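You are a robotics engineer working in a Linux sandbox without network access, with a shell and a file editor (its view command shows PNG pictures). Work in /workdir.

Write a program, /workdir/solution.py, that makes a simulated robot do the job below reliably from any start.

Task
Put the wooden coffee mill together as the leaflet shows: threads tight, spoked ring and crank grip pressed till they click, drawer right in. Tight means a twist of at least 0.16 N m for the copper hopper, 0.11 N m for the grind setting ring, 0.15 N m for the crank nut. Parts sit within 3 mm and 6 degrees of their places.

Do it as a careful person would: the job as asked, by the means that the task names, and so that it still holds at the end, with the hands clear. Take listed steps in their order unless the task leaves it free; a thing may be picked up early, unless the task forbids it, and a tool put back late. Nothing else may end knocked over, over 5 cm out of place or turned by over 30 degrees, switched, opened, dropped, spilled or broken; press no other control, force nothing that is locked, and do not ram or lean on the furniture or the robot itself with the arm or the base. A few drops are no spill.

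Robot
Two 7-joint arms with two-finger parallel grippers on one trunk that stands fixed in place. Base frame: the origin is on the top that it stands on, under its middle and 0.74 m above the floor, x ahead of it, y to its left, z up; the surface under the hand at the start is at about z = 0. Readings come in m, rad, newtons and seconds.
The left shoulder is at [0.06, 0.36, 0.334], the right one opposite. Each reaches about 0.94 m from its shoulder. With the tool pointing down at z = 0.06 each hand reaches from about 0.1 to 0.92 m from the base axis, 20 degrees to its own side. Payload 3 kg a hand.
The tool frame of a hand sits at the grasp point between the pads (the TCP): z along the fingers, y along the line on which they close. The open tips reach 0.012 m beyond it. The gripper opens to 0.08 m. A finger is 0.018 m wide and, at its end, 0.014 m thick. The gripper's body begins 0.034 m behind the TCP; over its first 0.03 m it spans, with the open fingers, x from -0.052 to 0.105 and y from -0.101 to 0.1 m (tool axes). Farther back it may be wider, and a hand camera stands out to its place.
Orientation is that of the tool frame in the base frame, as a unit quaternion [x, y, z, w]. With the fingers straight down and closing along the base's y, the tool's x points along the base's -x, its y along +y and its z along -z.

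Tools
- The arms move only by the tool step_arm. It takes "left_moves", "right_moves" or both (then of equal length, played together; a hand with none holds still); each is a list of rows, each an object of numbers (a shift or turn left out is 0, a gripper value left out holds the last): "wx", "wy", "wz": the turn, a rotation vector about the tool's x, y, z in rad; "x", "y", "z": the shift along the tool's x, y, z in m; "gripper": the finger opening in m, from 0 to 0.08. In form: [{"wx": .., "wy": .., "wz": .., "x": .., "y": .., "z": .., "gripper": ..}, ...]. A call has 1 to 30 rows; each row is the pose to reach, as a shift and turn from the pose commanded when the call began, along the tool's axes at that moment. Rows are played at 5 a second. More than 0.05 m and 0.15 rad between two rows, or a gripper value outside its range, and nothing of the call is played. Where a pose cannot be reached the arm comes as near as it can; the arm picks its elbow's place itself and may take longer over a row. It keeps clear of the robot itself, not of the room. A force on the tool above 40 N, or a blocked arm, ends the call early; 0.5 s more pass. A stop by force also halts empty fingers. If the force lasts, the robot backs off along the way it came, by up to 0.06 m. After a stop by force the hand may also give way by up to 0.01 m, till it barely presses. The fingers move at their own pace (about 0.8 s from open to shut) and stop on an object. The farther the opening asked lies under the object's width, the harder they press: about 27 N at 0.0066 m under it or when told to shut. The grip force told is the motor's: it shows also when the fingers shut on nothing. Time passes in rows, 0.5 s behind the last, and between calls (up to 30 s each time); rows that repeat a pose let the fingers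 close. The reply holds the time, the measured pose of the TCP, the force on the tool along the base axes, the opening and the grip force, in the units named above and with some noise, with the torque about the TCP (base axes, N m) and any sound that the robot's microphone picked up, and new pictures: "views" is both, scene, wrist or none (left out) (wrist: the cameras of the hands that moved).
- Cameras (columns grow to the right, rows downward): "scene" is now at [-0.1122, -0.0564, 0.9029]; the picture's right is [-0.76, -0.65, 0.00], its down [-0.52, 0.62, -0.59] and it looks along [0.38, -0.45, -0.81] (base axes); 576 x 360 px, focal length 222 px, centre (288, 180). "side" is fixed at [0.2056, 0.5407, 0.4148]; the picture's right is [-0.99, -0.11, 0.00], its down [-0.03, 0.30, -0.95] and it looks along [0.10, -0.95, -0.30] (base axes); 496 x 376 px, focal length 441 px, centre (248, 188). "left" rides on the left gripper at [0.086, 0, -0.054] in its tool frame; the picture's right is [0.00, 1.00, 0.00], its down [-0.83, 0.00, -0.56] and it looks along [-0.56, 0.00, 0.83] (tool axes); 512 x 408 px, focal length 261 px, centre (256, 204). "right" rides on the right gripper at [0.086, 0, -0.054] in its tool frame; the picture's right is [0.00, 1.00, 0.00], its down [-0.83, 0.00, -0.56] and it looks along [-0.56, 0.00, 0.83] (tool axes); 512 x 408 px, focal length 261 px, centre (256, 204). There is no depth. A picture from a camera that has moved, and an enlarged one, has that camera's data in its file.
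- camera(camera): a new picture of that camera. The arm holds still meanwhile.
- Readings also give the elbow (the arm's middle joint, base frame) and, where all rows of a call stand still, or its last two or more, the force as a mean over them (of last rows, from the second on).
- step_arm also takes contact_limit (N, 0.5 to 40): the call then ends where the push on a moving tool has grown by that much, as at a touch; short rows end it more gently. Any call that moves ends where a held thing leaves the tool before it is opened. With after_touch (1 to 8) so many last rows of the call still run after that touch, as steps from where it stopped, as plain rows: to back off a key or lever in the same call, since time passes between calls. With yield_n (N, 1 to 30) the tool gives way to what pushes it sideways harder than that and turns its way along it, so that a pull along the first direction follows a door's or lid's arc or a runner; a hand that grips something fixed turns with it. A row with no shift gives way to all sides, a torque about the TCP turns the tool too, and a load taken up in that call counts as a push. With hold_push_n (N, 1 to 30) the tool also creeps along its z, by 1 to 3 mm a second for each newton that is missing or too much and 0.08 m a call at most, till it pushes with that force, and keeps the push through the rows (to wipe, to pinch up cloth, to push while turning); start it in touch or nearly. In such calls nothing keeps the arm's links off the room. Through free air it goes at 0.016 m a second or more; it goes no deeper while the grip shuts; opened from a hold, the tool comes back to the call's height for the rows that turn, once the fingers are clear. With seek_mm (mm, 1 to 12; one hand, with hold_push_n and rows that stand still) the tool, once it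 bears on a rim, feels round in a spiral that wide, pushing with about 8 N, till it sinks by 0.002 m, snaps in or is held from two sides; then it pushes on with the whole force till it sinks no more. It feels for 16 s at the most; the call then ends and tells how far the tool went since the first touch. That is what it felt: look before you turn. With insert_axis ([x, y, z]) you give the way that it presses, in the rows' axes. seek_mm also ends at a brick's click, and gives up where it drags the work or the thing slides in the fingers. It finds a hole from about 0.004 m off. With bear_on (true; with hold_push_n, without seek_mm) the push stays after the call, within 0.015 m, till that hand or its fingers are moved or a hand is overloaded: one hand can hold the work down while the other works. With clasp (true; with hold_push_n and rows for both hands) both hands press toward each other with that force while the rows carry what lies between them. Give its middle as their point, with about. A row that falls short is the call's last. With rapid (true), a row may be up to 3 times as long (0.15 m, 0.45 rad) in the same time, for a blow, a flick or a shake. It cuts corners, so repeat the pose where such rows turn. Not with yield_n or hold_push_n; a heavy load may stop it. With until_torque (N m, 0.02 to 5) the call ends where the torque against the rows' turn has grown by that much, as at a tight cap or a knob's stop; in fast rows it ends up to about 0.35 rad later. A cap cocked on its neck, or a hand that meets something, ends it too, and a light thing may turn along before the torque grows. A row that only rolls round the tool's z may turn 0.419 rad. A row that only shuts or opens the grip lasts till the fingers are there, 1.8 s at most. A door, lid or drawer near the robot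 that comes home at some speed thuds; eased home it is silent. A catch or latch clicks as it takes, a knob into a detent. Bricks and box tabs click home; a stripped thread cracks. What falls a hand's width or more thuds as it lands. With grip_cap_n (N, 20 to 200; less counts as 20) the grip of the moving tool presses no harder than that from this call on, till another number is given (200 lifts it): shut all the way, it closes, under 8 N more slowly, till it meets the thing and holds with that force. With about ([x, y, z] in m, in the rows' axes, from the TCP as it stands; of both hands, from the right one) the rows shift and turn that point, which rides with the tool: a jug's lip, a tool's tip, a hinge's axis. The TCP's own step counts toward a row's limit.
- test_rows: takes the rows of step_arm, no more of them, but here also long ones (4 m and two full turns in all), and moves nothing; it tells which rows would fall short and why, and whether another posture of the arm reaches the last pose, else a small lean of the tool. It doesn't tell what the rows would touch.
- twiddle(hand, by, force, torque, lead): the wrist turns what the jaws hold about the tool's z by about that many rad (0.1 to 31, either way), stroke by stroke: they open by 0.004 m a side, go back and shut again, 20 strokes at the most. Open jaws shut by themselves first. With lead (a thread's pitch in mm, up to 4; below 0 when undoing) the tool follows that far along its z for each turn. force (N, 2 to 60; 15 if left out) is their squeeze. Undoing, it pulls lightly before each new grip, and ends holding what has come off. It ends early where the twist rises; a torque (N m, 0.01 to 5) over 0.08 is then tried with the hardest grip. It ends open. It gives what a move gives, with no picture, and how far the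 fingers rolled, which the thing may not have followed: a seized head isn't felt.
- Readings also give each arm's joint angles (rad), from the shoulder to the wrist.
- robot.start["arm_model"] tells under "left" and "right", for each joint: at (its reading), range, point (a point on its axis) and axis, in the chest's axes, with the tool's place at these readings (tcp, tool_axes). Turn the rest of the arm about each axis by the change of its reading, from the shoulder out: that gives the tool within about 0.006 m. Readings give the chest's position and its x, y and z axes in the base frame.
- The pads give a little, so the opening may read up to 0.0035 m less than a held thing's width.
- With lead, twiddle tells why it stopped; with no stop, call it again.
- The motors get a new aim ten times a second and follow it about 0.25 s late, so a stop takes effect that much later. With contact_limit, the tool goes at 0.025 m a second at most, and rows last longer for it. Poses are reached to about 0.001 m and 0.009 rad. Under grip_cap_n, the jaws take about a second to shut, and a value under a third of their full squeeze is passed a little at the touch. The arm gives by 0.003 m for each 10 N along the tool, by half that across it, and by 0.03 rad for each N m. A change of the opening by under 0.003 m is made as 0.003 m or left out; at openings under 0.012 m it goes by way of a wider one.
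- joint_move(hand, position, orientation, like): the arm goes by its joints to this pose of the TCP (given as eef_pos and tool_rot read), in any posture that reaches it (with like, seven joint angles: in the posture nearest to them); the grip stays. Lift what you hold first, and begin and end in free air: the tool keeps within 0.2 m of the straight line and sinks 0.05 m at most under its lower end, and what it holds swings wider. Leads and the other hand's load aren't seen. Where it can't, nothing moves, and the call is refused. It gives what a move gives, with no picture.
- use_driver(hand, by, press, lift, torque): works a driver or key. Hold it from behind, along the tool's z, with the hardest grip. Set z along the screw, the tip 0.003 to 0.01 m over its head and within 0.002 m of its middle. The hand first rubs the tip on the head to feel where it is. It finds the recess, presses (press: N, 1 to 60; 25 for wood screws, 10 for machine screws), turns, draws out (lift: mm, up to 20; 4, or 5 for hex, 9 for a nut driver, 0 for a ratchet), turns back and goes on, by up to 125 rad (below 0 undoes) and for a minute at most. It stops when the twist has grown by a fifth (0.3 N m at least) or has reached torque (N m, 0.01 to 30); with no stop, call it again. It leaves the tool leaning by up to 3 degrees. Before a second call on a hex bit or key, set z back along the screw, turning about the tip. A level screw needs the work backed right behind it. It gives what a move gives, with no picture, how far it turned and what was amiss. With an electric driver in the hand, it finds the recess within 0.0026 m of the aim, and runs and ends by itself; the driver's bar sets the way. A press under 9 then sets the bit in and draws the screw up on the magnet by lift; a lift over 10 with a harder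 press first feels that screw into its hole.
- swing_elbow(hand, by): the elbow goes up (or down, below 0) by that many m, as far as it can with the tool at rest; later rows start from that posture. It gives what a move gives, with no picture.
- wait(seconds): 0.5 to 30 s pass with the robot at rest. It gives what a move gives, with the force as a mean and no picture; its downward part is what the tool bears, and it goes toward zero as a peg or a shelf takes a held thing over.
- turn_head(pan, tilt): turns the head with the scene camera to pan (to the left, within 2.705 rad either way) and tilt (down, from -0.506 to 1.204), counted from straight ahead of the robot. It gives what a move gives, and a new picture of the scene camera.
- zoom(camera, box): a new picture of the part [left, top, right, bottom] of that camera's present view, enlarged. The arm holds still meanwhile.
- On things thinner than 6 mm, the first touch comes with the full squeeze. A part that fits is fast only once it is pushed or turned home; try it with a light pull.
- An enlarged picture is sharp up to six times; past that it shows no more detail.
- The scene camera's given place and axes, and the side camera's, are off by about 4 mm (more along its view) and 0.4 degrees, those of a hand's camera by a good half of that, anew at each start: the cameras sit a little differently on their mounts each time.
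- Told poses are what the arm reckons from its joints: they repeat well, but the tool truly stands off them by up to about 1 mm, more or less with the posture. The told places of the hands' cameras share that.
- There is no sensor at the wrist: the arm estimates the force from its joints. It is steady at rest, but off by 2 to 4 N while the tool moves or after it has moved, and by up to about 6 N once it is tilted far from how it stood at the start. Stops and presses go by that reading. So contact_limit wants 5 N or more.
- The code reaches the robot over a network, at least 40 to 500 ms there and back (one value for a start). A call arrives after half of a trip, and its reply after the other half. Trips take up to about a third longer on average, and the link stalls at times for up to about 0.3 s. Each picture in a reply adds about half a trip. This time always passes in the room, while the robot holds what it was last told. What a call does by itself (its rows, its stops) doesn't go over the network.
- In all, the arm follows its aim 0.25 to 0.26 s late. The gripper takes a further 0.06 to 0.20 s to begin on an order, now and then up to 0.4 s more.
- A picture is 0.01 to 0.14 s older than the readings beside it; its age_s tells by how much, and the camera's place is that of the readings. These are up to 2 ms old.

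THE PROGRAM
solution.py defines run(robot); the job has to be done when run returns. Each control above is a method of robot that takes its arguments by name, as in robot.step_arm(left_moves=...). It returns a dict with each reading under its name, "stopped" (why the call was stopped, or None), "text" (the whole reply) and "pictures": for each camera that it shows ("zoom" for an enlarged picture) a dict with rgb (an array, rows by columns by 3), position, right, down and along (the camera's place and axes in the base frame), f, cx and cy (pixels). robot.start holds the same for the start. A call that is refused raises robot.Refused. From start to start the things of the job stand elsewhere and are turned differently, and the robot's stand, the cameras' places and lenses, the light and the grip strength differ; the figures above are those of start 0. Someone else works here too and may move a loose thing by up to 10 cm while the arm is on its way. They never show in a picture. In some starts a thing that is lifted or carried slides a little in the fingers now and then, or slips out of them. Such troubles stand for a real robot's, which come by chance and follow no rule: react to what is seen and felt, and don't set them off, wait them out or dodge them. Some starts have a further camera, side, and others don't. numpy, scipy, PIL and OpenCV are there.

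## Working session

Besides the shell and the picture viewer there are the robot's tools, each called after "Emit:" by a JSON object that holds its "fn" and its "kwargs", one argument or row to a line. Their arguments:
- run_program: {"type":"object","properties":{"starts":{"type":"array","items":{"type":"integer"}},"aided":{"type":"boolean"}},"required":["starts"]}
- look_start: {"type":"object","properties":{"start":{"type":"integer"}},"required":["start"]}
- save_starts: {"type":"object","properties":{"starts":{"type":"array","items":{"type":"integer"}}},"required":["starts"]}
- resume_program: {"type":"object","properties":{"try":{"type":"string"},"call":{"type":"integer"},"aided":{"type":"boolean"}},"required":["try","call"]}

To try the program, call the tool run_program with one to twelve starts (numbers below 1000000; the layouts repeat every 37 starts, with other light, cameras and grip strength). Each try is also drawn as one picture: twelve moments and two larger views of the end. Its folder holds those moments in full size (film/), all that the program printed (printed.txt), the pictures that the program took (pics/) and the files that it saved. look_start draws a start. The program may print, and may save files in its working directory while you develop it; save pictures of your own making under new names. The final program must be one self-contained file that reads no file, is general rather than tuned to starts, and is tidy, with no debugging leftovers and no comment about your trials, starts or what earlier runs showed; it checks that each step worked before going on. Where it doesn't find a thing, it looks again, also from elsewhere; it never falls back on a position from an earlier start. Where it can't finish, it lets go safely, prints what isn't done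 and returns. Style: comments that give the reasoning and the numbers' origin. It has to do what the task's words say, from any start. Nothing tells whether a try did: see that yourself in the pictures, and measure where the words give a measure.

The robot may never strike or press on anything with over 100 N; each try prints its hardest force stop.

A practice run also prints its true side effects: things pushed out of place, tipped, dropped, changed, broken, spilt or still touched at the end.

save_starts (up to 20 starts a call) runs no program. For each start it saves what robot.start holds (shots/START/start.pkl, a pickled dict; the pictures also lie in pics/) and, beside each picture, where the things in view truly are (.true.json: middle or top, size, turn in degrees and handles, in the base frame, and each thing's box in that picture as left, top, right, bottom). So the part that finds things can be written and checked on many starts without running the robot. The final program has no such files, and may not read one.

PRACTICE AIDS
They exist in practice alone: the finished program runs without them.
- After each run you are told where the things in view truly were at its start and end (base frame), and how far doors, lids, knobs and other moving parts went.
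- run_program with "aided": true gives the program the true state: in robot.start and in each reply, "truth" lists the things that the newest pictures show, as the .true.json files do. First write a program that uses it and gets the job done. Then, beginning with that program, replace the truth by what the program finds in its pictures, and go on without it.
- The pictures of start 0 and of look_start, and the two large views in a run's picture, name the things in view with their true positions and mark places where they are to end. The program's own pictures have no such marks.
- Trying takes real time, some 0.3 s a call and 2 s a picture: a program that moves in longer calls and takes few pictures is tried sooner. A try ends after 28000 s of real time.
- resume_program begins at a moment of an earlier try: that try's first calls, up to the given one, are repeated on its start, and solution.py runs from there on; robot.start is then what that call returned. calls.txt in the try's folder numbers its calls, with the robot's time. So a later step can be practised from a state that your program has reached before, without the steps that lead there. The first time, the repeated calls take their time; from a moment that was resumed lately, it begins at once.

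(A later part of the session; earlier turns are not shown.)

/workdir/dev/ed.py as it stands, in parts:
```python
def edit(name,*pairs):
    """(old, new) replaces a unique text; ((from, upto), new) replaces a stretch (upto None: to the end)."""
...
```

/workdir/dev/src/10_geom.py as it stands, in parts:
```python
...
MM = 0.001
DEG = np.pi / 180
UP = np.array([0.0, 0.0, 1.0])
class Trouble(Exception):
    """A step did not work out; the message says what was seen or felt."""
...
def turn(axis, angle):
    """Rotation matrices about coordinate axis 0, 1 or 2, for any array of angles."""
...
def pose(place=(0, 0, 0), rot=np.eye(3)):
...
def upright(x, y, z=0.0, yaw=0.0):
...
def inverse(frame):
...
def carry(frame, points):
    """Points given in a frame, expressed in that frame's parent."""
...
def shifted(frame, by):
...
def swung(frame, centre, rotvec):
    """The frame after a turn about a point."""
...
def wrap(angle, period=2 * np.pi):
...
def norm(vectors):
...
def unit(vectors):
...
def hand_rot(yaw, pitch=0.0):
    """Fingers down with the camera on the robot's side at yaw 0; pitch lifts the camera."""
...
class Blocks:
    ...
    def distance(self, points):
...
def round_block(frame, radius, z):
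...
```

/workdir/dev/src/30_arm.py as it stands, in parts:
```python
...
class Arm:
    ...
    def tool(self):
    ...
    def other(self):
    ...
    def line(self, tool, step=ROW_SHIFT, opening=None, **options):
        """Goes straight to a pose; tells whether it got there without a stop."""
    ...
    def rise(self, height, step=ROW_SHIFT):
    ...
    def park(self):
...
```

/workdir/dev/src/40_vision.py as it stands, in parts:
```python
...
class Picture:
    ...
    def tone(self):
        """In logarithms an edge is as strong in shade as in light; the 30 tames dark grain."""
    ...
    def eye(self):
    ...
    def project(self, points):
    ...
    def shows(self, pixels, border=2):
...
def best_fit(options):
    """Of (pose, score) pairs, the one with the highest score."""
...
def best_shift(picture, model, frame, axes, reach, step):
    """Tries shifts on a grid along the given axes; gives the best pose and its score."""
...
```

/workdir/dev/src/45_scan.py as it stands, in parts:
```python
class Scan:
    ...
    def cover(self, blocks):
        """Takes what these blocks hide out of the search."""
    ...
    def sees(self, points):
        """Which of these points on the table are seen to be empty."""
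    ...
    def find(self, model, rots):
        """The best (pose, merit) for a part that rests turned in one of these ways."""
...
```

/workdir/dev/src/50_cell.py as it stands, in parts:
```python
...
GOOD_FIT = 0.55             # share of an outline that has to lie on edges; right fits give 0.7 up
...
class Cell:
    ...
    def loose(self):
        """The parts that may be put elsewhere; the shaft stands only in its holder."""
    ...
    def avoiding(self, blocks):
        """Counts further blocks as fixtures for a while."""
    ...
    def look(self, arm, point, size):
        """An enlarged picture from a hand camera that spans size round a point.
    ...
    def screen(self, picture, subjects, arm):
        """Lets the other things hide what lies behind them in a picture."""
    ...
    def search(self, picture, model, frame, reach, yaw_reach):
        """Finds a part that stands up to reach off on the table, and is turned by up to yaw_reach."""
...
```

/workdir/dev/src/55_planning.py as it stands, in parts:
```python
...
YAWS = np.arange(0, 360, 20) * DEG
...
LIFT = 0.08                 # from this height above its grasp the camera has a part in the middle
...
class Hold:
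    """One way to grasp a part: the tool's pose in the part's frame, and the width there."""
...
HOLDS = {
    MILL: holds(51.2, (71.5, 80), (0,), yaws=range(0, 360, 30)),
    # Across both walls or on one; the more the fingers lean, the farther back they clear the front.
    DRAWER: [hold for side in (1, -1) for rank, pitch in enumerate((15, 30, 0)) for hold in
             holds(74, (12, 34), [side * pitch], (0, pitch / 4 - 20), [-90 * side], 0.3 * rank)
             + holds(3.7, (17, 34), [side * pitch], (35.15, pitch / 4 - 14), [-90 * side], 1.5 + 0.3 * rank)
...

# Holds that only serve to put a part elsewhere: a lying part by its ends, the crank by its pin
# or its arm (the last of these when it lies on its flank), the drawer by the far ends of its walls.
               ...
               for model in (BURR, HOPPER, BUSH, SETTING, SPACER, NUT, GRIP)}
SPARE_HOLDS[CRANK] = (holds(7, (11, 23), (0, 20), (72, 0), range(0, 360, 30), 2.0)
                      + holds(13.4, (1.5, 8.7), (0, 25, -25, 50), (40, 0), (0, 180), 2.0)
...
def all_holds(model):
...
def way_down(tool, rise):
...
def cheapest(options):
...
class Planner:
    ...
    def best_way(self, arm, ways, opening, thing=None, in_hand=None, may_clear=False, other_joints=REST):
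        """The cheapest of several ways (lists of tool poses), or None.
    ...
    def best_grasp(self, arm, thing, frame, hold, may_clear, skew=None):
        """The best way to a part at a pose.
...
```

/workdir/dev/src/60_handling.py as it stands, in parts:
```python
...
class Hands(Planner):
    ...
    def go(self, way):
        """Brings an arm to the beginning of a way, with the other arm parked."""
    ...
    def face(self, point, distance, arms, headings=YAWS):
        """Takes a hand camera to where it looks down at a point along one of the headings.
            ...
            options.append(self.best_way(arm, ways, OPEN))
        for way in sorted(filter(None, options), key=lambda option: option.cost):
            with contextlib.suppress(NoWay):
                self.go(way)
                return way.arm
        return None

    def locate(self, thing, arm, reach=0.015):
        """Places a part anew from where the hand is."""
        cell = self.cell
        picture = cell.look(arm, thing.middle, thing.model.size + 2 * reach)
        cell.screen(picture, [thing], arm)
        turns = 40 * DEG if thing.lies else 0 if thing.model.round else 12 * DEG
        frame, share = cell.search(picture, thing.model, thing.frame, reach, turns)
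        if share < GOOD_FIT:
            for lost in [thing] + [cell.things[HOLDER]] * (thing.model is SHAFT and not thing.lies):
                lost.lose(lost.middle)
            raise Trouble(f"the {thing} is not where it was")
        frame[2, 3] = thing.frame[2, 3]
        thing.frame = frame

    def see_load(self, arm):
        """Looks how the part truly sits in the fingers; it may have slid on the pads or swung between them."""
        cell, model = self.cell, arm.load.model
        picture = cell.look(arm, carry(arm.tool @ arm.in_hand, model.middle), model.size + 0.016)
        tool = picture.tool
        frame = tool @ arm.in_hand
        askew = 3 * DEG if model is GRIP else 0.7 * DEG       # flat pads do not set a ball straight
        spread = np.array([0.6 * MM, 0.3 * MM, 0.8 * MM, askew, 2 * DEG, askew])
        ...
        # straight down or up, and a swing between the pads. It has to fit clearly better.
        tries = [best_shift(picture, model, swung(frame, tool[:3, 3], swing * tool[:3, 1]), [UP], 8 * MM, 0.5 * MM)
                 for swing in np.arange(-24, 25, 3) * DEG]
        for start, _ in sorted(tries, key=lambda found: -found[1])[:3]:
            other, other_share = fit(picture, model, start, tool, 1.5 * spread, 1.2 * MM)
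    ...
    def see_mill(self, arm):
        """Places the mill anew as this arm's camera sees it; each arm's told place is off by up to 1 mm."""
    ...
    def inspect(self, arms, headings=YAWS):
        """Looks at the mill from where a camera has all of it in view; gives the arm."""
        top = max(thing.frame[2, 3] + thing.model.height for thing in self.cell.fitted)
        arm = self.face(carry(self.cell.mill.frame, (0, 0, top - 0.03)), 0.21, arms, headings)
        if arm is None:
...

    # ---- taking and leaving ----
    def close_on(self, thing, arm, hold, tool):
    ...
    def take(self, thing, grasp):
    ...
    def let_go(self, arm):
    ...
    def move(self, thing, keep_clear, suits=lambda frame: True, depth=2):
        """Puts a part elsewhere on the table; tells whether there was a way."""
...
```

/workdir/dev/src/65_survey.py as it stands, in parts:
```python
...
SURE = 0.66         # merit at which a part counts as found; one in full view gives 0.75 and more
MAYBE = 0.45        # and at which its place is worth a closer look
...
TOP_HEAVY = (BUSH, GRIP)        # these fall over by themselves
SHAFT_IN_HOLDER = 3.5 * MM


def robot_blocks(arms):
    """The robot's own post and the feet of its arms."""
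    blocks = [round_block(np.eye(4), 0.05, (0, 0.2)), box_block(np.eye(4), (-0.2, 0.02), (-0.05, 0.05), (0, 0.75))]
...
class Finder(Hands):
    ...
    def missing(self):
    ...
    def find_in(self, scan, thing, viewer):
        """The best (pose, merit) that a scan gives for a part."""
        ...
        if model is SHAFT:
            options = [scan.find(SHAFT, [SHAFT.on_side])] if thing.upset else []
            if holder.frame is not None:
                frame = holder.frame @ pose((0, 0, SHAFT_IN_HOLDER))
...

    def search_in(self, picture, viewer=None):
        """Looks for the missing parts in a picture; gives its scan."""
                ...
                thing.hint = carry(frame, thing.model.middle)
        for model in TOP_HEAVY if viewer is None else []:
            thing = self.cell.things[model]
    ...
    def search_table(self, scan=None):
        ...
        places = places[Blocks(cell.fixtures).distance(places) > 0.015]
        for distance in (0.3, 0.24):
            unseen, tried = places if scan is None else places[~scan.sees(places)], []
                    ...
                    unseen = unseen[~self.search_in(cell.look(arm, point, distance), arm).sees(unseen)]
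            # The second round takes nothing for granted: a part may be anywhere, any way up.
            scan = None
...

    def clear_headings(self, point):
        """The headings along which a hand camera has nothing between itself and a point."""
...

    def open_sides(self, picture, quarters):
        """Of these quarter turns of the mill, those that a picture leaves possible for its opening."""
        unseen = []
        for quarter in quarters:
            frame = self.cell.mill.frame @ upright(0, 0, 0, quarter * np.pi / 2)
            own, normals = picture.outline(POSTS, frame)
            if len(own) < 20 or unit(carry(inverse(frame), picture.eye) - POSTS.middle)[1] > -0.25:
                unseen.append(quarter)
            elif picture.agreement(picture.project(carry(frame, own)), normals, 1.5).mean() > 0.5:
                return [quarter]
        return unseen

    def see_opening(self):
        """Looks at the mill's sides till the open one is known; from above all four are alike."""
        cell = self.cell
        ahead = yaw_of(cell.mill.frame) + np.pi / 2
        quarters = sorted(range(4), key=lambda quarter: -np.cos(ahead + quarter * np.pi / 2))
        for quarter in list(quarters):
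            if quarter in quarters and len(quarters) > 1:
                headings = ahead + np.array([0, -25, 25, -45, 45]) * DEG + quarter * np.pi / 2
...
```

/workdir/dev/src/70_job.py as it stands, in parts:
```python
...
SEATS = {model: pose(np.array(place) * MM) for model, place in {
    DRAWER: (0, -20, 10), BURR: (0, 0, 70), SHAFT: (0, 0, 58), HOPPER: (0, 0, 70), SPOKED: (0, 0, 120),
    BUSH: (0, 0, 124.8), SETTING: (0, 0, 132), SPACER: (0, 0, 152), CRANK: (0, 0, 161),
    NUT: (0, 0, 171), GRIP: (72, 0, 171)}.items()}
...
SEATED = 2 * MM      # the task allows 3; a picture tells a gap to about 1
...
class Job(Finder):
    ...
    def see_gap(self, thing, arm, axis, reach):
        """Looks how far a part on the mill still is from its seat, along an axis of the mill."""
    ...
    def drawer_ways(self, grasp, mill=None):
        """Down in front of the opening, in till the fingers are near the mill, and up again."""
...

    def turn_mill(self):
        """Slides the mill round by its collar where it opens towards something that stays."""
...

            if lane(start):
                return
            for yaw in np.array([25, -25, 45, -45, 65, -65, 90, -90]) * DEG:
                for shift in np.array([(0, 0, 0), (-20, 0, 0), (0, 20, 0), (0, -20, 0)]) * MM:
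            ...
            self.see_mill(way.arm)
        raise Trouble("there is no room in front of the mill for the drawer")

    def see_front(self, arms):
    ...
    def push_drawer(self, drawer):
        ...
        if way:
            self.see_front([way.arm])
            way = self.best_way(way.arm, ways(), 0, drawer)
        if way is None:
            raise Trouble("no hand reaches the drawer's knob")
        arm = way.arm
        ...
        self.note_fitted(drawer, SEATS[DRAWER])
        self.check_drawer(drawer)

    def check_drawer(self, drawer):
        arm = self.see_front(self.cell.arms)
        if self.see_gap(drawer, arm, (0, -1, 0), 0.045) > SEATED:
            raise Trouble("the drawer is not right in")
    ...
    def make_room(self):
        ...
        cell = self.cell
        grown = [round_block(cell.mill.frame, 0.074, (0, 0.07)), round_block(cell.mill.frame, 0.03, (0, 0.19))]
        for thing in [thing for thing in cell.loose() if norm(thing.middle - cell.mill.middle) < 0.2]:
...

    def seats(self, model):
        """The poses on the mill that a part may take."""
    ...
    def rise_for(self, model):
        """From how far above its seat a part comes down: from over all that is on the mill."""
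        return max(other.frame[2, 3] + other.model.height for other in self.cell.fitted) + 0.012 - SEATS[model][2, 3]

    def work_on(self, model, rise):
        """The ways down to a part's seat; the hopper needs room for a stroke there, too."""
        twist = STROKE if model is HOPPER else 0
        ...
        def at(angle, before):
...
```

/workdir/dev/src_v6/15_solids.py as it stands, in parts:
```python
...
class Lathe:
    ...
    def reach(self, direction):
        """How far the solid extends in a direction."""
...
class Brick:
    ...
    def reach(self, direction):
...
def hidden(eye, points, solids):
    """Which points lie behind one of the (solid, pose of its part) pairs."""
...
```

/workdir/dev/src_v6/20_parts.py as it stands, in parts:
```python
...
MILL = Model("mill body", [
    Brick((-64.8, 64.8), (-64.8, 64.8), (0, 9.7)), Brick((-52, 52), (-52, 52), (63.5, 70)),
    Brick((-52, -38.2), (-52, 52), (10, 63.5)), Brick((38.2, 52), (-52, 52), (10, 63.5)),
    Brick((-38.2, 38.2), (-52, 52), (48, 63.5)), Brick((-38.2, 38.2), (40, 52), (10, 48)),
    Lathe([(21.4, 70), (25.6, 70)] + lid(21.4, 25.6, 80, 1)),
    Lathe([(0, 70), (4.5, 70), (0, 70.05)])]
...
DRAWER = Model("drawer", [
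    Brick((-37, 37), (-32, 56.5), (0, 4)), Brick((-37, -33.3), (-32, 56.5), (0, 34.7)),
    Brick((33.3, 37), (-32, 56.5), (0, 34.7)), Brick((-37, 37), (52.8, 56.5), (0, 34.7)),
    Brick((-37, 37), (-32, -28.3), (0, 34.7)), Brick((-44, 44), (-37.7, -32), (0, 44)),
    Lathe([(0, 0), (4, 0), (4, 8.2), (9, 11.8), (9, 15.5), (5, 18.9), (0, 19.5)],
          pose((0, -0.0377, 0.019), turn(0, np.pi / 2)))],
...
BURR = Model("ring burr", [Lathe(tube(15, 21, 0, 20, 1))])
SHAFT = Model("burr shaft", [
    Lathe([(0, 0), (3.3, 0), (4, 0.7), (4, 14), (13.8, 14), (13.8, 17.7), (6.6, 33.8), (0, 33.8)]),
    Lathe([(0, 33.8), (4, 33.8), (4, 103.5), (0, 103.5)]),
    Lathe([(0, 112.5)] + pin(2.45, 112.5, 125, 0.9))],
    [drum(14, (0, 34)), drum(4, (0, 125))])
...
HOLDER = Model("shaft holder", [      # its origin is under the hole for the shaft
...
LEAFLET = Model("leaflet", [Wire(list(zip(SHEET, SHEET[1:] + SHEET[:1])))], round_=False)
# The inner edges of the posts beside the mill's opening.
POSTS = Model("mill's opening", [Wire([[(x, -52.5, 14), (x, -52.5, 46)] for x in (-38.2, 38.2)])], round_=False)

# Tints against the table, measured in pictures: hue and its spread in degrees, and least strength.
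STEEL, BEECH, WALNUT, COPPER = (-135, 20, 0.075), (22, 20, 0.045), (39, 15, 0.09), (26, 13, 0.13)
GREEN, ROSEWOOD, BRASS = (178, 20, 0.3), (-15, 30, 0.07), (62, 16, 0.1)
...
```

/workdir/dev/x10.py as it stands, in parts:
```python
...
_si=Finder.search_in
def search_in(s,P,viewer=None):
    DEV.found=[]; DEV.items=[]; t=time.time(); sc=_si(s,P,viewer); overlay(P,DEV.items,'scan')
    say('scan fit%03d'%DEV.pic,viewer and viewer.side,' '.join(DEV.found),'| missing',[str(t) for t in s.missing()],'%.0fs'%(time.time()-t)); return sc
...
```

View /workdir/dev/o.png

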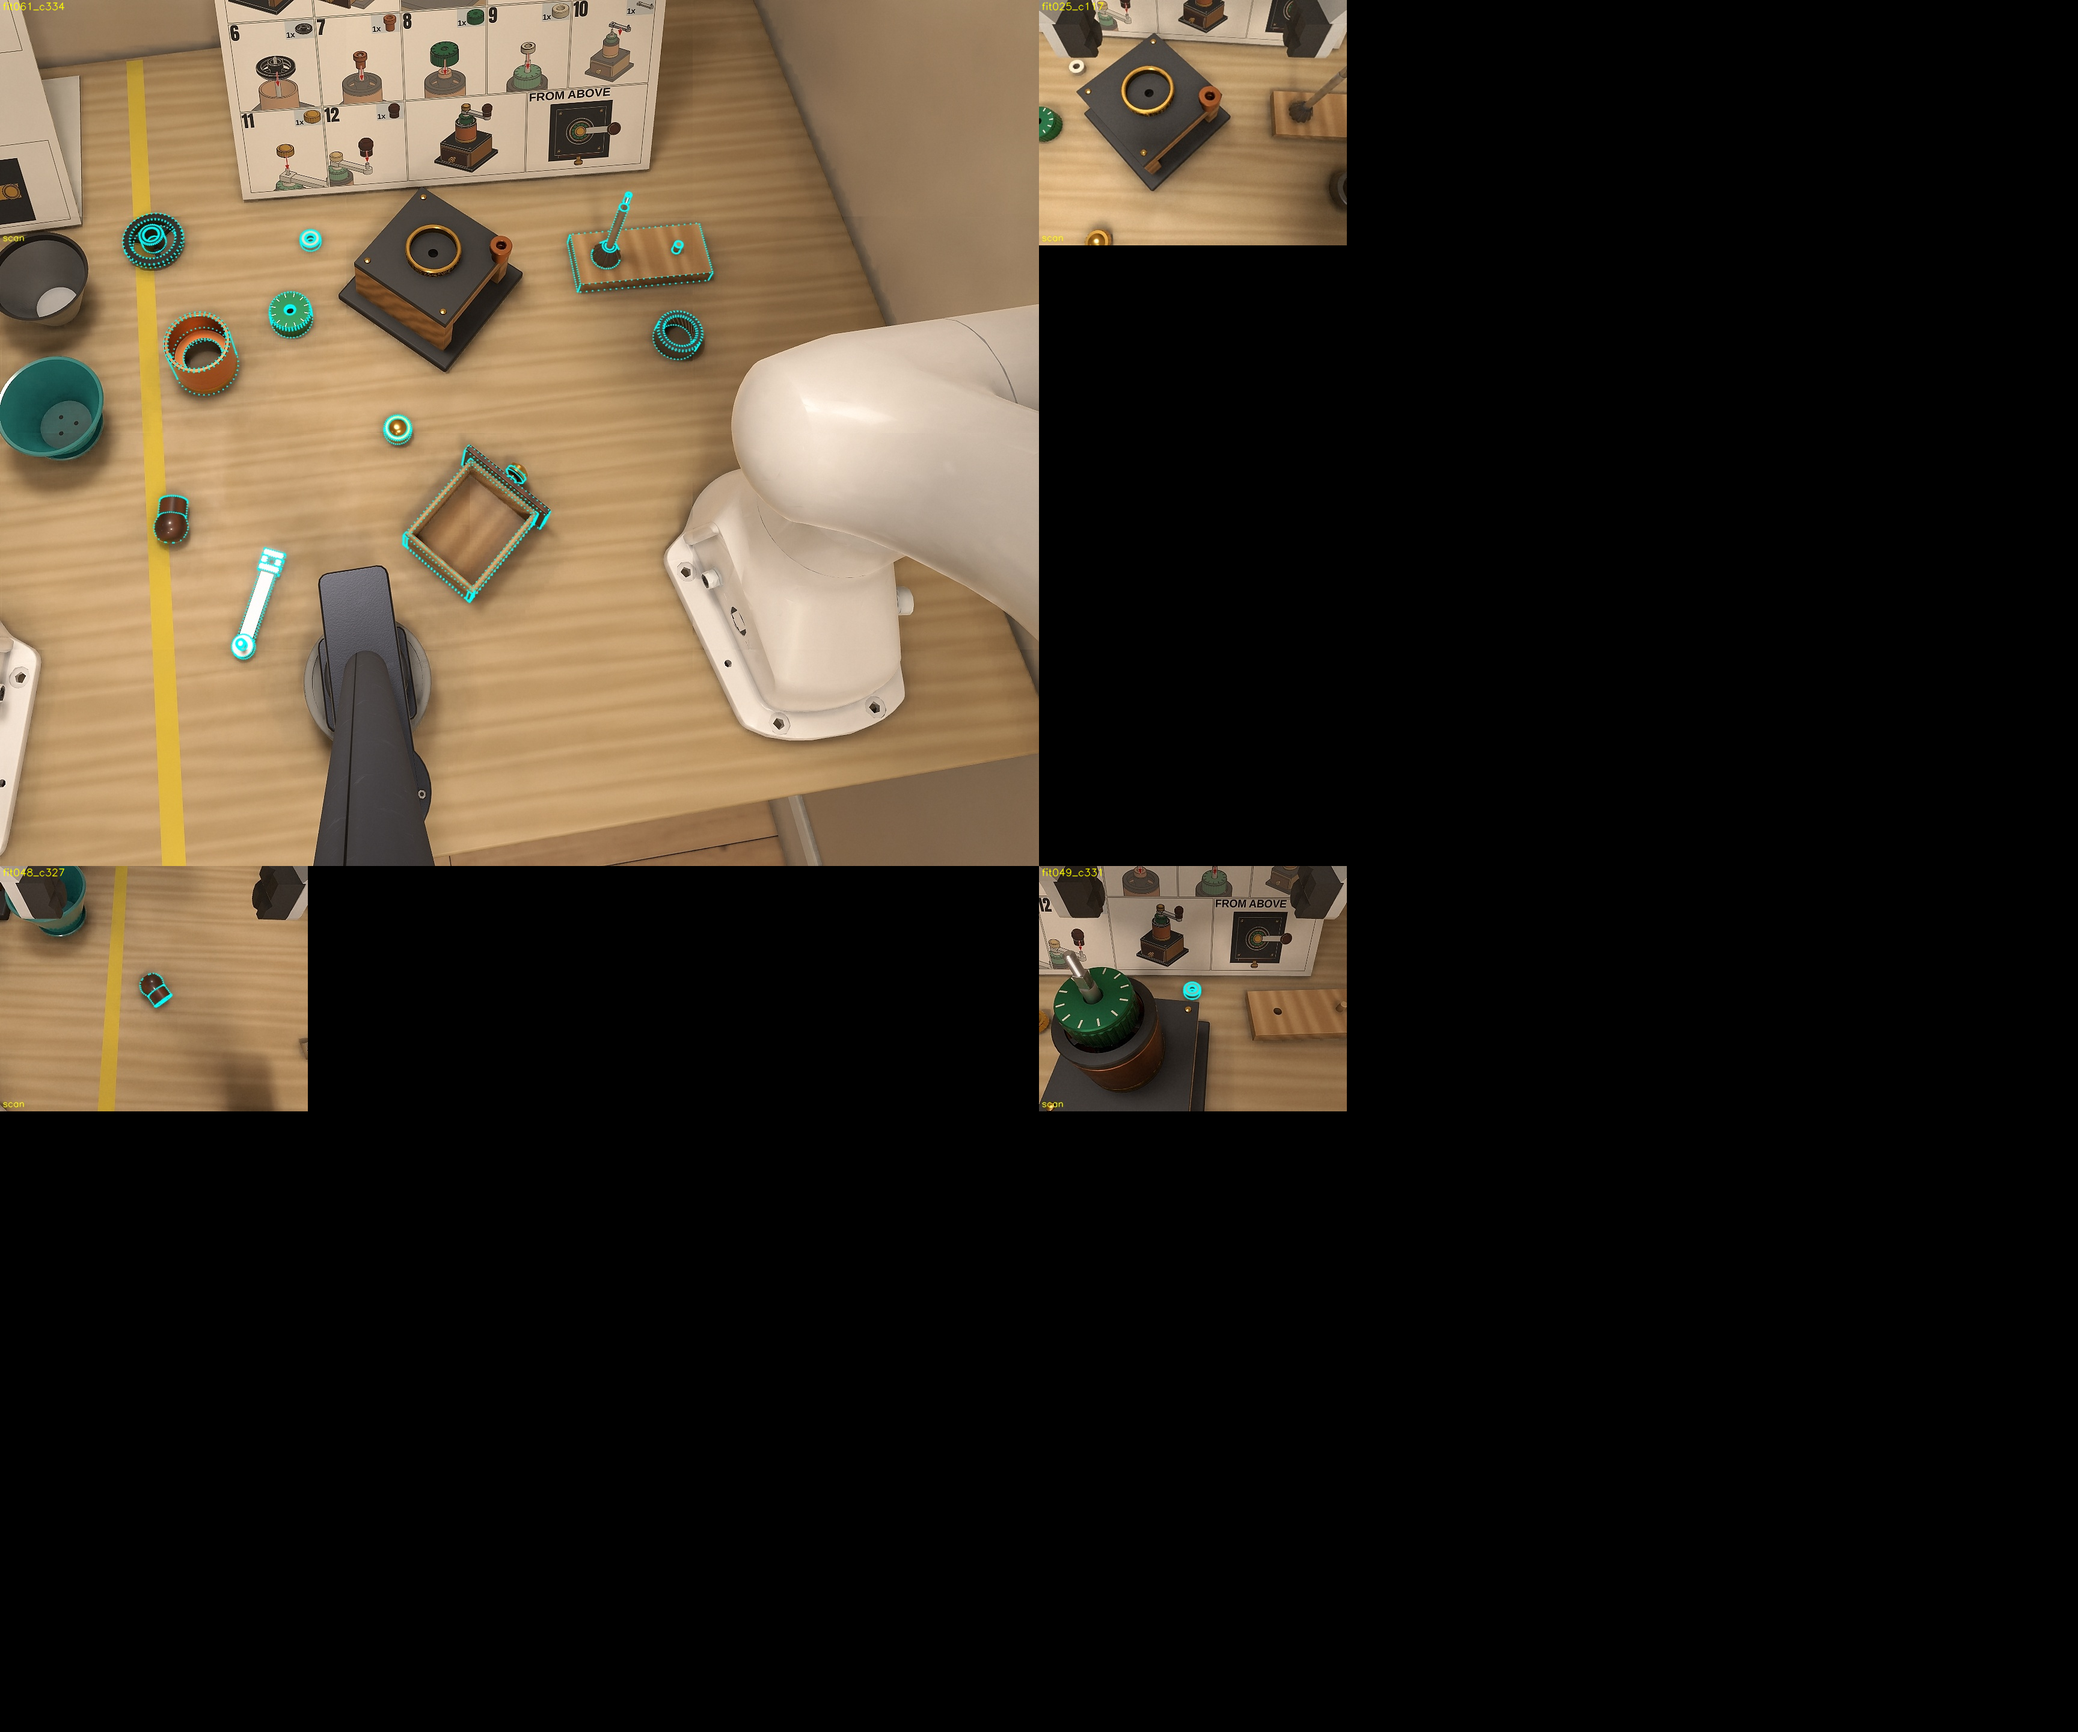

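```bash
cd /workdir; cp -r dev/src dev/src_v7; sed -n '/^class Thing/,$p' dev/src/20_parts.py; grep -n "def hand_rot" -A8 dev/src/10_geom.py; grep -n "class Trouble" -A8 dev/src/*.py; grep -n "def hidden" -A14 dev/src/15_solids.py; grep -n "see_load" -B1 -A10 dev/hooks.py | head -40; nproc
```

```text
class Thing:
    """A part, and where it is believed to be (None: not known)."""

    def __init__(self, model, frame=None):
        self.model, self.frame = model, frame
        self.hint = None        # where to look first when it is lost
        self.upset = False      # whether it may have fallen over
        self.failures = []      # the (arm, hold) pairs that have gone wrong with it

    def lose(self, place, upset=True):
        self.frame, self.hint, self.upset = None, place, upset

    @property
    def middle(self):
        return carry(self.frame, self.model.middle)

    @property
    def blocks(self):
        return [(self.frame @ middle, half, radius) for middle, half, radius in self.model.bulk]

    @property
    def lies(self):
        return tilt_of(self.frame) > 0.5

    def __str__(self):
        return self.model.name
96:def hand_rot(yaw, pitch=0.0):
97-    """Fingers down with the camera on the robot's side at yaw 0; pitch lifts the camera."""
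98-    return turn(2, yaw) @ turn(1, pitch) @ np.diag([-1.0, 1.0, -1.0])
99-
100-
101-def between(start, end, step, step_angle):
102-    """Evenly spaced poses on the straight way from start (left out) to end."""
103-    shift = end[:3, 3] - start[:3, 3]
104-    spin = rotvec_of(end[:3, :3] @ start[:3, :3].T)
dev/src/10_geom.py:23:class Trouble(Exception):
dev/src/10_geom.py-24-    """A step did not work out; the message says what was seen or felt."""
dev/src/10_geom.py-25-
dev/src/10_geom.py-26-
dev/src/10_geom.py-27-class NoWay(Trouble):
dev/src/10_geom.py-28-    """No free way leads to a posture; the arm has not moved."""
dev/src/10_geom.py-29-
dev/src/10_geom.py-30-
dev/src/10_geom.py-31-def turn(axis, angle):
118:def hidden(eye, points, solids):
119-    """Which points lie behind one of the (solid, pose of its part) pairs."""
120-    behind = np.zeros(len(points), bool)
121-    for solid, frame in solids:
122-        into = inverse(frame @ solid.frame)
123-        behind |= solid.hits(carry(into, eye), (points - eye) @ into[:3, :3].T) < 0.999
124-    return behind
59-Cell.calibrate=calibrate
60:_see=Hands.see_load
61:def see_load(self,arm,*a,**k):
62-    b=arm.in_hand; DEV.quiet=1; DEV.shares=[]
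63-    try: _see(self,arm,*a,**k)
64-    finally:
65-        DEV.quiet=0; d=arm.in_hand@inverse(b)
66-        if DEV.shares: overlay(DEV.last,[(arm.load.model,DEV.last.tool@arm.in_hand)],str(DEV.shares))
67-        say(f'  fit{DEV.pic:03d} in hand moved',(arm.in_hand-b)[:3,3]*1e3,rotvec_of(d[:3,:3])/DEG,DEV.shares)
68:Hands.see_load=see_load
69-_plan=Planner.plan
70-def describe(g): return g and '%s cost %.1f+%.1f w%.0f pitch %.0f skew %.0f in way %s'%(g.arm.side,g.cost,g.use.cost,g.hold.width*1e3,np.arcsin(g.hold.tool[2,0])/DEG,g.skew/DEG,[str(t) for t in g.in_way+g.use.in_way])
71-def plan(self,thing,*a,**k):
72-    t=time.time();p=_plan(self,thing,*a,**k)
73-    say('plan',thing,describe(p[0]),'uses',[(u.arm.side[0],round(float(u.cost),1)) for u in p[1][:3]],'%.1fs'%(time.time()-t)); return p
74-Planner.plan=plan
75-_pm=Planner.plan_move
76-def plan_move(self,thing,*a,**k):
77-    t=time.time();p=_pm(self,thing,*a,**k)
78-    say('  move',thing,describe(p),thing.frame[:2,3],'->',p and p.use.tools[-1][:2,3],'%.1fs'%(time.time()-t)); return p
2
```

```bash
cd /workdir; grep -h "END real" runs/04[2-4]_start*/printed.txt | tr '\n' ';'; cat > dev/e1.py <<'E'
import sys; sys.path.insert(0,'dev')
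from ed import edit
edit('20_parts.py',(('# The inner edges of the posts','\n# Tints against'),''))
edit('65_survey.py',
(('    def open_sides','    def see_opening'),'''    def open_sides(self, picture, quarters):
        """Of these quarter turns of the mill, those that a picture leaves possible for its opening.

        Between the posts a wall is as red as they are; the dark floor inside has a third of that at most."""
        red, unseen = picture.tone[..., 0] - picture.tone[..., 2], []
        for quarter in quarters:
            frame = self.cell.mill.frame @ upright(0, 0, 0, quarter * np.pi / 2)
            middle, posts = (carry(frame, np.array(list(itertools.product(xs, [-53], range(20, 41, 4)))) * MM)
                             for xs in ((-16, -8, 0, 8, 16), (-47, -43, 43, 47)))
            middle, posts = (picture.project(points[~hidden(picture.eye, points, picture.screens)])
                             for points in (middle, posts))
            middle, posts = (picture.at(red, pixels[picture.shows(pixels)]) for pixels in (middle, posts))
            if min(len(middle), len(posts)) < 12 or unit(carry(inverse(frame), picture.eye) - (0, -0.052, 0.03))[1] > -0.25:
                unseen.append(quarter)
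            elif np.median(middle) < 0.6 * np.median(posts):
                return [quarter]
        return unseen

'''),
(('            options = [scan.find(SHAFT, [SHAFT.on_side])]','            if holder.frame is not None'),
 '            options = [scan.find(SHAFT, [np.eye(3), SHAFT.on_side])] if thing.upset else []\n'),
(('    def search_in','        for model in TOP_HEAVY if viewer'),'''    def find_on_top(self, thing, viewer):
        """The best (pose, merit) for a part that has landed upright on the mill or the holder.

        Tints are counted against the table, so here only the edges tell."""
        cell, model, found = self.cell, thing.model, []
        for base, places in PERCHES.items():
            base = cell.things[base]
            if base.frame is not None and norm((base.middle - thing.hint)[:2]) < 0.15:
                picture = cell.look(viewer, base.middle, base.model.size)
                cell.screen(picture, [], viewer)
                found += [cell.search(picture, model, base.frame @ pose(np.array(place) * MM), 0.024, 0)
                          for place in places]
        frame, share = best_fit(found)
        if share < GOOD_FIT:
            return None, 0.0
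        picture = cell.look(viewer, carry(frame, model.middle), model.size + 0.02)
        cell.screen(picture, [], viewer)
        frame, share = cell.search(picture, model, frame, 3 * MM, 0)
        return frame, share - 0.05

    def search_in(self, picture, viewer=None, sure=SURE):
        """Looks for the missing parts in a picture; gives its scan."""
        scan = self.scan(picture, viewer)
        for thing in self.missing():
            frame, merit = self.find_in(scan, thing, viewer)
            if merit < MAYBE and viewer and thing.upset and thing.model.round and thing.hint is not None:
                perched = self.find_on_top(thing, viewer)
                frame, merit = perched if perched[1] > SURE else (frame, merit)
            # A small shape also fits on a corner of a large thing that is not found yet.
            if merit > sure + 0.07 * (self.missing()[0].model.size > max(thing.model.size, 0.1)):
                thing.frame = frame
                scan.cover(thing.blocks)
                picture.screens += [(solid, frame) for solid in thing.model.solids]
            elif merit > MAYBE:
                thing.hint = carry(frame, thing.model.middle)
'''),
(('        for distance in (0.3, 0.24):','            # The second round takes'),'''        for distance, sure in ((0.3, SURE), (0.24, SURE - 0.1)):
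            unseen, looks = places if scan is None else places[~scan.sees(places)], []
            while self.missing():
                # First where a part was lost or glimpsed, else where the most is left to be seen.
                hints = [np.r_[thing.hint[:2], 0.01] for thing in self.missing() if thing.hint is not None]
                hints = [hint for hint in hints if len(self.new_headings(hint, looks))]
                unseen = unseen[cell.blocks().distance(unseen) > 0.009]
                if hints:
                    point = hints[0]
                elif len(unseen):
                    point = unseen[cKDTree(unseen).query_ball_point(unseen, 0.1, return_length=True).argmax()]
                else:
                    break
                unseen, headings = unseen[norm(unseen - point) > 0.03], self.new_headings(point, looks)
                arm = self.face(point, distance, cell.arms, headings)
                if arm:
                    picture = cell.look(arm, point, distance)
                    headings = [np.arctan2(picture.camera[1, 2], picture.camera[0, 2])]
                    unseen = unseen[~self.search_in(picture, arm, sure).sees(unseen)]
                looks += [(point, heading) for heading in headings]
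'''),
(('    def clear_headings','    def open_sides'),'''    def new_headings(self, point, looks):
        """The headings along which a hand camera has nothing between itself and a point.

        They differ from those of the earlier looks (point, heading) at that place."""
        earlier = [heading for place, heading in looks if norm(place - point) < 0.04]
        headings = np.array([yaw for yaw in YAWS if all(abs(wrap(yaw - other)) > 70 * DEG for other in earlier)])
        if not len(headings):
            return headings
        back = -hand_rot(0) @ self.cell.mount[self.cell.right][:3, 2]
        lines = point + np.arange(0.02, 0.3, 0.01)[:, None, None] * (turn(2, headings) @ back)
        room = np.minimum(self.cell.blocks().distance(lines).min(0), 0.02)
        return headings[room >= min(room.max(), 0.012) - 0.005]

'''),
('SHAFT_IN_HOLDER = 3.5 * MM\n','''SHAFT_IN_HOLDER = 3.5 * MM
# Places all over the flat tops on which a part may land (mm).
PERCHES = {MILL: [(x, y, 70) for x, y in itertools.product((-38, 0, 38), repeat=2) if x or y],
           HOLDER: [(x, 0, 16.2) for x in (-5, 35, 80)]}
'''))
edit('60_handling.py',
(('        for way in sorted(filter(None, options)','    def locate'),'''        for way in sorted(filter(None, options), key=lambda option: option.cost):
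            way.arm.other.park()
            with contextlib.suppress(NoWay):
                self.go(way)
                return way.arm
        return None

'''),
(('        picture = cell.look(arm, thing.middle, thing.model.size + 2 * reach)','    def see_load'),'''        turns = 40 * DEG if thing.lies else 0 if thing.model.round else 12 * DEG
        for _ in range(3):      # a fit at the rim of the search may have caught the wrong edges
            picture = cell.look(arm, thing.middle, thing.model.size + 2 * reach)
            cell.screen(picture, [thing], arm)
            frame, share = cell.search(picture, thing.model, thing.frame, reach, turns)
            if share < GOOD_FIT:
                break
            frame[2, 3], before = thing.frame[2, 3], thing.middle
            thing.frame = frame
            if norm(thing.middle - before) < 0.7 * reach:
                return
        for lost in [thing] + [cell.things[HOLDER]] * (thing.model is SHAFT and not thing.lies):
            lost.lose(lost.middle)
        raise Trouble(f"the {thing} is not where it was")

'''),
(('        tries = [best_shift(picture, model, swung(frame','        for start, _ in sorted(tries'),'''        slide = max(carry(frame, model.skin)[:, 2].max() - tool[2, 3], 0) / 2      # half of what is left to slide
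        tries = [best_shift(picture, model, swung(shifted(frame, -slide * UP), tool[:3, 3], swing * tool[:3, 1]),
                            [UP], slide + 8 * MM, 0.5 * MM) for swing in np.arange(-24, 25, 3) * DEG]
'''),
(('''        top = max(thing.frame[2, 3] + thing.model.height for thing in self.cell.fitted)''','    # ---- taking and leaving'),
'''        cell = self.cell
        top = max(thing.frame[2, 3] + thing.model.height for thing in cell.fitted)
        for view in ((0.21, arms, headings), (0.21, arms, YAWS), (0.21, cell.arms, YAWS), (0.27, cell.arms, YAWS)):
            arm = self.face(carry(cell.mill.frame, (0, 0, top - 0.03)), *view)
            if arm:
                self.see_mill(arm)
                return arm
        raise Trouble("no camera gets a view of the mill")

'''),
('''"""Looks at the mill from where a camera has all of it in view; gives the arm."""''','''"""Looks at the mill from where a camera has all of it in view; gives the arm.

        Other headings and the other arm serve where these do not reach."""'''))
edit('55_planning.py',
(('# Holds that only serve to put','SPARE_HOLDS[CRANK]'),'''# Holds that only serve to put a part elsewhere: a lying part by its ends (a tube by the top of
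# its wall), the crank by its pin or its arm (the last of these when it lies on its flank), the
# drawer by the far ends of its walls.
SPARE_HOLDS = {model: [Hold(pose((up * MM, 0, model.height / 2), turn(1, -np.pi / 2) @ turn(2, side)),
                            model.height, 2.0) for side in (np.pi / 2, -np.pi / 2)]
               for model, up in {BURR: 19, HOPPER: 28, BUSH: 3, SETTING: 10, SPACER: 3, NUT: 3, GRIP: 3}.items()}
'''))
edit('70_job.py',
(('    def turn_mill','            if lane(start)'),'''    def mill_way(self, end):
        """The best way to slide the mill to a pose by its collar, or None."""
        mill, options = self.cell.mill, []
        for arm, hold in itertools.product(self.cell.arms, HOLDS[MILL]):
            ways = [way_down(mill.frame @ hold.tool, LIFT) + way_down(end @ hold.tool, LIFT)[::-1]]
            way = self.best_way(arm, ways, hold.opening, mill, inverse(hold.tool), True)
            if way:
                way.hold, way.in_hand = hold, inverse(hold.tool)
                options.append(way)
        return cheapest(options)

    def slide_mill(self, way):
        self.take(self.cell.mill, way)
        way.arm.line(way.tools[2], 0.005)
        self.let_go(way.arm)
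        way.arm.rise(LIFT)
        self.see_mill(way.arm)

    def turn_mill(self):
        """Slides the mill round where it opens towards something that stays."""
        cell, mill, drawer = self.cell, self.cell.mill, self.cell.things[DRAWER]
        for _ in range(10):
            start = mill.frame

            def lane(frame):
                mill.frame = frame
                found = cheapest(self.best_way(arm, self.drawer_ways(hold.tool), hold.opening, drawer,
                                               inverse(hold.tool), True)
                                 for arm in cell.arms for hold in HOLDS[DRAWER] if hold.cost < 0.5)
                mill.frame = start
                return found

'''),
(('            for yaw in np.array([25, -25','        raise Trouble("there is no room in front'),'''            for yaw, shift in itertools.product(np.array([25, -25, 45, -45, 65, -65, 90, -90]) * DEG,
                                                np.array([(0, 0, 0), (-20, 0, 0), (0, 20, 0), (0, -20, 0)]) * MM):
                end = shifted(start @ upright(0, 0, 0, yaw), shift)
                use = lane(end)
                way = use and self.mill_way(end)
                if way:
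                    break
            else:
                break
            if way.in_way:
                self.move(way.in_way[0], [way.room, use.room])
            else:
                self.slide_mill(way)
'''),
(('''        grown = [round_block(cell.mill.frame''','    def seats'),'''
        def free(thing):
            grown = [round_block(cell.mill.frame, 0.074, (0, 0.07)), round_block(cell.mill.frame, 0.03, (0, 0.19))]
            with cell.avoiding(grown):
                return any(self.best_grasp(arm, thing, thing.frame, hold, True)
                           for hold in all_holds(thing.model) for arm in cell.arms)

        for thing in [thing for thing in cell.loose() if norm(thing.middle - cell.mill.middle) < 0.2]:
            if not free(thing) and not self.move(thing, []):
                self.make_way_for(thing)
                if not free(thing):
                    self.move(thing, [])

    def make_way_for(self, thing):
        """Draws the mill 30 mm away from a part that no hand gets at."""
        mill = self.cell.mill
        away = 0.03 * unit((mill.middle - thing.middle) * (1, 1, 0))
        for _ in range(4):
            way = cheapest(self.mill_way(shifted(mill.frame, turn(2, yaw * DEG) @ away)) for yaw in (0, 30, -30))
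            if way and not way.in_way:
                return self.slide_mill(way)
            if not way or not self.move(way.in_way[0], [way.room]):
                return

'''),
('''        """From how far above its seat a part comes down: from over all that is on the mill."""
        return max(other.frame[2, 3] + other.model.height for other in self.cell.fitted) + 0.012 - SEATS[model][2, 3]''',
'''        """From how far above its seat a part comes down: from over all that is on the mill.

        The shaft has 20 mm more, by which it can slide down between the pads."""
        top = max(other.frame[2, 3] + other.model.height for other in self.cell.fitted)
        return top + (0.032 if model is SHAFT else 0.012) - SEATS[model][2, 3]'''),
('''        if way:
            self.see_front([way.arm])
            way = self.best_way(way.arm, ways(), 0, drawer)
''','''        if way:
            self.inspect([way.arm])
            way = cheapest(self.best_way(arm, ways(), 0, drawer) for arm in cell.arms)
'''),
('''        self.check_drawer(drawer)

    def check_drawer(self, drawer):
        arm = self.see_front(self.cell.arms)
        if self.see_gap(drawer, arm, (0, -1, 0), 0.045) > SEATED:''','''        if self.see_gap(drawer, self.see_front(cell.arms), (0, -1, 0), 0.045) > SEATED:'''))
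E
python3 dev/e1.py; sed -i 's/^def search_in(s,P,viewer=None):/def search_in(s,P,viewer=None,*a):/; s/sc=_si(s,P,viewer);/sc=_si(s,P,viewer,*a);/' dev/x10.py; cat dev/build.sh; cat dev/feas.py; sed -n 1,58p dev/hooks.py
```

```text
[605] END real 3182;[667] END real 3599;[610] END real 3003;[487] END real 2718;[692] END real 3289;[595] END real 2879;[743] END real 3480;[586] END real 3366;[408] END real 2803;[1173] END real 5001;[1029] END real 4089;[565] END real 2929 cpu 323 MB 253;[1075] END real 4300 cpu 1223 MB 374;[388] END real 3038 cpu 687 MB 309;[417] END real 2678 cpu 542 MB 315;[591] END real 2969 cpu 382 MB 221;[1238] END real 4300 cpu 1013 MB 367;[696] END real 5601 cpu 2965 MB 378;[485] END real 2515 cpu 305 MB 228;[446] END real 1949 cpu 325 MB 318;[279] END real 1540 cpu 314 MB 426;[525] END real 2658 cpu 327 MB 360;[667] END real 3179 cpu 386 MB 307;#!/bin/sh
# build.sh            -> final program;  build.sh FILE... -> development build with hooks and the given files
cd /workdir
if [ $# -eq 0 ]; then cat dev/src/*.py > solution.py; else cat dev/src/*.py dev/hooks.py "$@" > solution.py; fi
python3 -m py_compile solution.py && rm -rf __pycache__
from off import *
Hands.locate=lambda s,t,a,*k,**kw: None
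Hands.see_load=lambda s,a: None
Hands.see_mill=lambda s,a: None
_co=Hands.close_on
def close_on(s,t,a,h,tool): a.mock_width=h.width; _co(s,t,a,h,tool)
Hands.close_on=close_on
def see_square(s): s.inspect(s.cell.arms); s.square=np.random.uniform(-.7,.7)
Job.see_square=see_square
def see_crank(s,*a):
    s.inspect(s.cell.arms); cr=s.cell.things[CRANK]; y=yaw_of(s.cell.fitted[cr]); s.note_fitted(cr,upright(0,0,0,y)@SEATS[CRANK]); return y
Job.see_crank=see_crank
def see_gap(s,t,a,axis,reach):
    if t.model is not CRANK: s.note_fitted(t,pose(SEATS[t.model][:3,3],s.cell.fitted[t][:3,:3]))
    return 0
Job.see_gap=see_gap
_sc=Job.stop_crank
def stop_crank(s,a):
    _sc(s,a); cr=s.cell.things[CRANK]; d=-a.other.tool[:3,2]; s.note_fitted(cr,upright(0,0,0,np.arctan2(d[1],d[0])+.3-yaw_of(s.cell.mill.frame))@SEATS[CRANK]@DROOP)
Job.stop_crank=stop_crank
Job.press=lambda s,a:None; Job.see_guide=lambda s,a,f:f; Job.twiddle=lambda s,*a:None
_pg=Job.press_grip
def pg(s,g):
    for a in s.cell.arms: a.mock_width=.0466
    _pg(s,g)
Job.press_grip=pg
_st=Job.screw_by_strokes
def st(s,a):
    n=DEV.n
    try:_st(s,a)
    except Trouble as e:
        if 'room' in str(e): say('!!! MOCK strokes',(DEV.n-n)//4)
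Job.screw_by_strokes=st
_fe=Hands.feel
def feel(s,*a,**k):
    r=_fe(s,*a,**k); return .003 if sys._getframe(1).f_code.co_name=='lower_on' else r
Hands.feel=feel
DEV.verbose=False; FAILS=[]
def whole(c,j,models=SEATS):
    for m in models:
        try:
            for step in j.steps(m): step(c.things[m])
        except Trouble as e:
            t=c.things[m]; FAILS.append('%s [%s %s%s]'%(e,m.name,t.middle[:2].round(3),' lies y%.0f'%(yaw_of(t.frame)/DEG) if t.lies else ''))
            for a in c.arms: a.load=None
            j.note_fitted(t,SEATS[m] if m is not GRIP else j.seats(m)[0])
    if GRIP in models: j.aim_crank(c.things[GRIP]); j.press_ring()
    for a in c.arms: a.park()
if __name__=='__main__':
  for n in map(int,sys.argv[1:]):
    print('=== start',n); t0=time.time(); np.random.seed(n); c,j=cell_of(n,int(os.environ.get('SEED',0)))
    try:
        miss=[m.name for m,t in c.things.items() if t.frame is None]
        if miss: print('unknown',miss)
        whole(c,j)
        print('RESULT',n,FAILS or 'ok','%.0fs'%(time.time()-t0),DEV.n,'calls',flush=True)
    except Exception as e:
        print('RESULT',n,'FAIL',repr(e),'%.0fs'%(time.time()-t0),flush=True)
        if not isinstance(e,Trouble): traceback.print_exc(file=sys.stdout)
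    DEV.n=0; FAILS.clear()


# ======================= development hooks (not part of the final program) =======================
import pickle,time,traceback,os
np.set_printoptions(precision=2,suppress=True,linewidth=170)
SHORT={'wooden coffee mill':MILL,'grounds drawer':DRAWER,'ring burr':BURR,'burr shaft':SHAFT,'bronze bush':BUSH,'crank spacer':SPACER,'mill crank':CRANK,'copper hopper':HOPPER,'spoked bearing ring':SPOKED,'grind setting ring':SETTING,'crank nut':NUT,'crank grip':GRIP,'shaft holder':HOLDER,'leaflet':'leaflet'}
DEV=SimpleNamespace(n=0,pic=0,truth={},verbose=True,cam='',t0=time.time())
def true_frame(m,t):
    f=upright(*t['centre'],t['yaw']*DEG)
    return f@pose(-m.middle*np.array([not m.round,not m.round,1]))
def note_truth(r):
    for t in r.get('truth') or []:
        if t['name']=='mesh filter': DEV.filter=t['centre']
        m=SHORT.get(t['name'])
        if m is None or (m=='leaflet' and t['centre'][1]>0.05): continue
        DEV.truth[m]=t
def say(*a): print(f'[{DEV.n}]',*a,flush=True)
def extra_text(r):
    keep=[l for l in r['text'].split('\n') if l and not l.startswith(('stops so far','left joints allow','right joints allow','t:','left_','right_','chest','head pan','truth','picture','Picture'))]
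    return ' / '.join(keep).replace('the force on the tool changed by as much as was asked; the commanded pose now lies on the row\'s line, as far along as the tool got','touch')[:420]
_call=Cell.call
def call(self,name,**kw):
    try: r=_call(self,name,**kw)
    except self.robot.Refused as e:
        raise
    DEV.n+=1; note_truth(r)
    side=kw.get('hand') or('left' if 'left_moves' in kw else 'right')
    opts={k:v for k,v in kw.items() if not k.endswith('_moves') and k not in('hand','position','orientation','like')}
    if name in('zoom','camera'): DEV.cam=kw['camera'][0]; return r
    x=extra_text(r)
    if x or r['stopped'] or(DEV.verbose and opts):
        say(name,side[0],opts,np.array(r[side+'_eef_pos'])*1e3,'F',r[side+'_wrist_force'],'T',r[side+'_wrist_torque'],'w %.1f'%(r[side+'_width']*1e3),'|',x)
    return r
Cell.call=call
def overlay(P,items,tag):
    im=P.rgb[:,:,::-1].copy()
    for model,frame in items:
        own,n=P.outline(model,frame)
        for u in P.project(carry(frame,own)): cv2.circle(im,(int((u[0]-.5)*16),int((u[1]-.5)*16)),12,(255,255,0),-1,cv2.LINE_AA,4)
    im=np.ascontiguousarray(im[::-1,::-1] if P.tool is not None else im); cv2.putText(im,tag,(4,400),0,.5,(0,255,255),1,cv2.LINE_AA)
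    DEV.pic+=1; cv2.imwrite(f'fit{DEV.pic:03d}_c{DEV.n}.jpg',im)
    pickle.dump(dict(rgb=P.rgb,f=P.focal,cx=P.centre[0],cy=P.centre[1],camera=P.camera,tool=P.tool,items=[(m.name,f) for m,f in items],fingers=[f for _,f in P.fingers]),open(f'fit{DEV.pic:03d}.pkl','wb'))
_fit=fit
def fit(P,model,frame,*a,**k):
    f,share=_fit(P,model,frame,*a,**k)
    if getattr(DEV,'quiet',0): DEV.last=P; DEV.shares.append(round(share,2)); return f,share
    overlay(P,[(model,f)],f'{model.name} {share:.2f}')
    say(f'  fit{DEV.pic:03d}',model.name,'at',f[:3,3]*1e3,'yaw %.1f tilt %.1f share %.2f'%(yaw_of(f)/DEG,tilt_of(f)/DEG,share),off_truth(P,model,f))
    return f,share
def off_truth(P,model,f):
    t=DEV.truth.get(MILL if model.name=='mill' else model)
    if not t: return ''
    m=MILL if model.name=='mill' else model
    d=(carry(f,m.middle*np.array([not m.round,not m.round,1]))[:2]-t['centre'][:2])*1e3
    v=unit(P.camera[:2,2]); return 'ERR %s along %.1f side %s'%(d.round(1),d@v,DEV.cam)
_cal=Cell.calibrate
def calibrate(self,arm):
    m=self.mount[arm]; _cal(self,arm); e=inverse(m)@self.mount[arm]; say('calibrated',arm.side,e[:3,3]*1e3,rotvec_of(e[:3,:3])*1e3)
```

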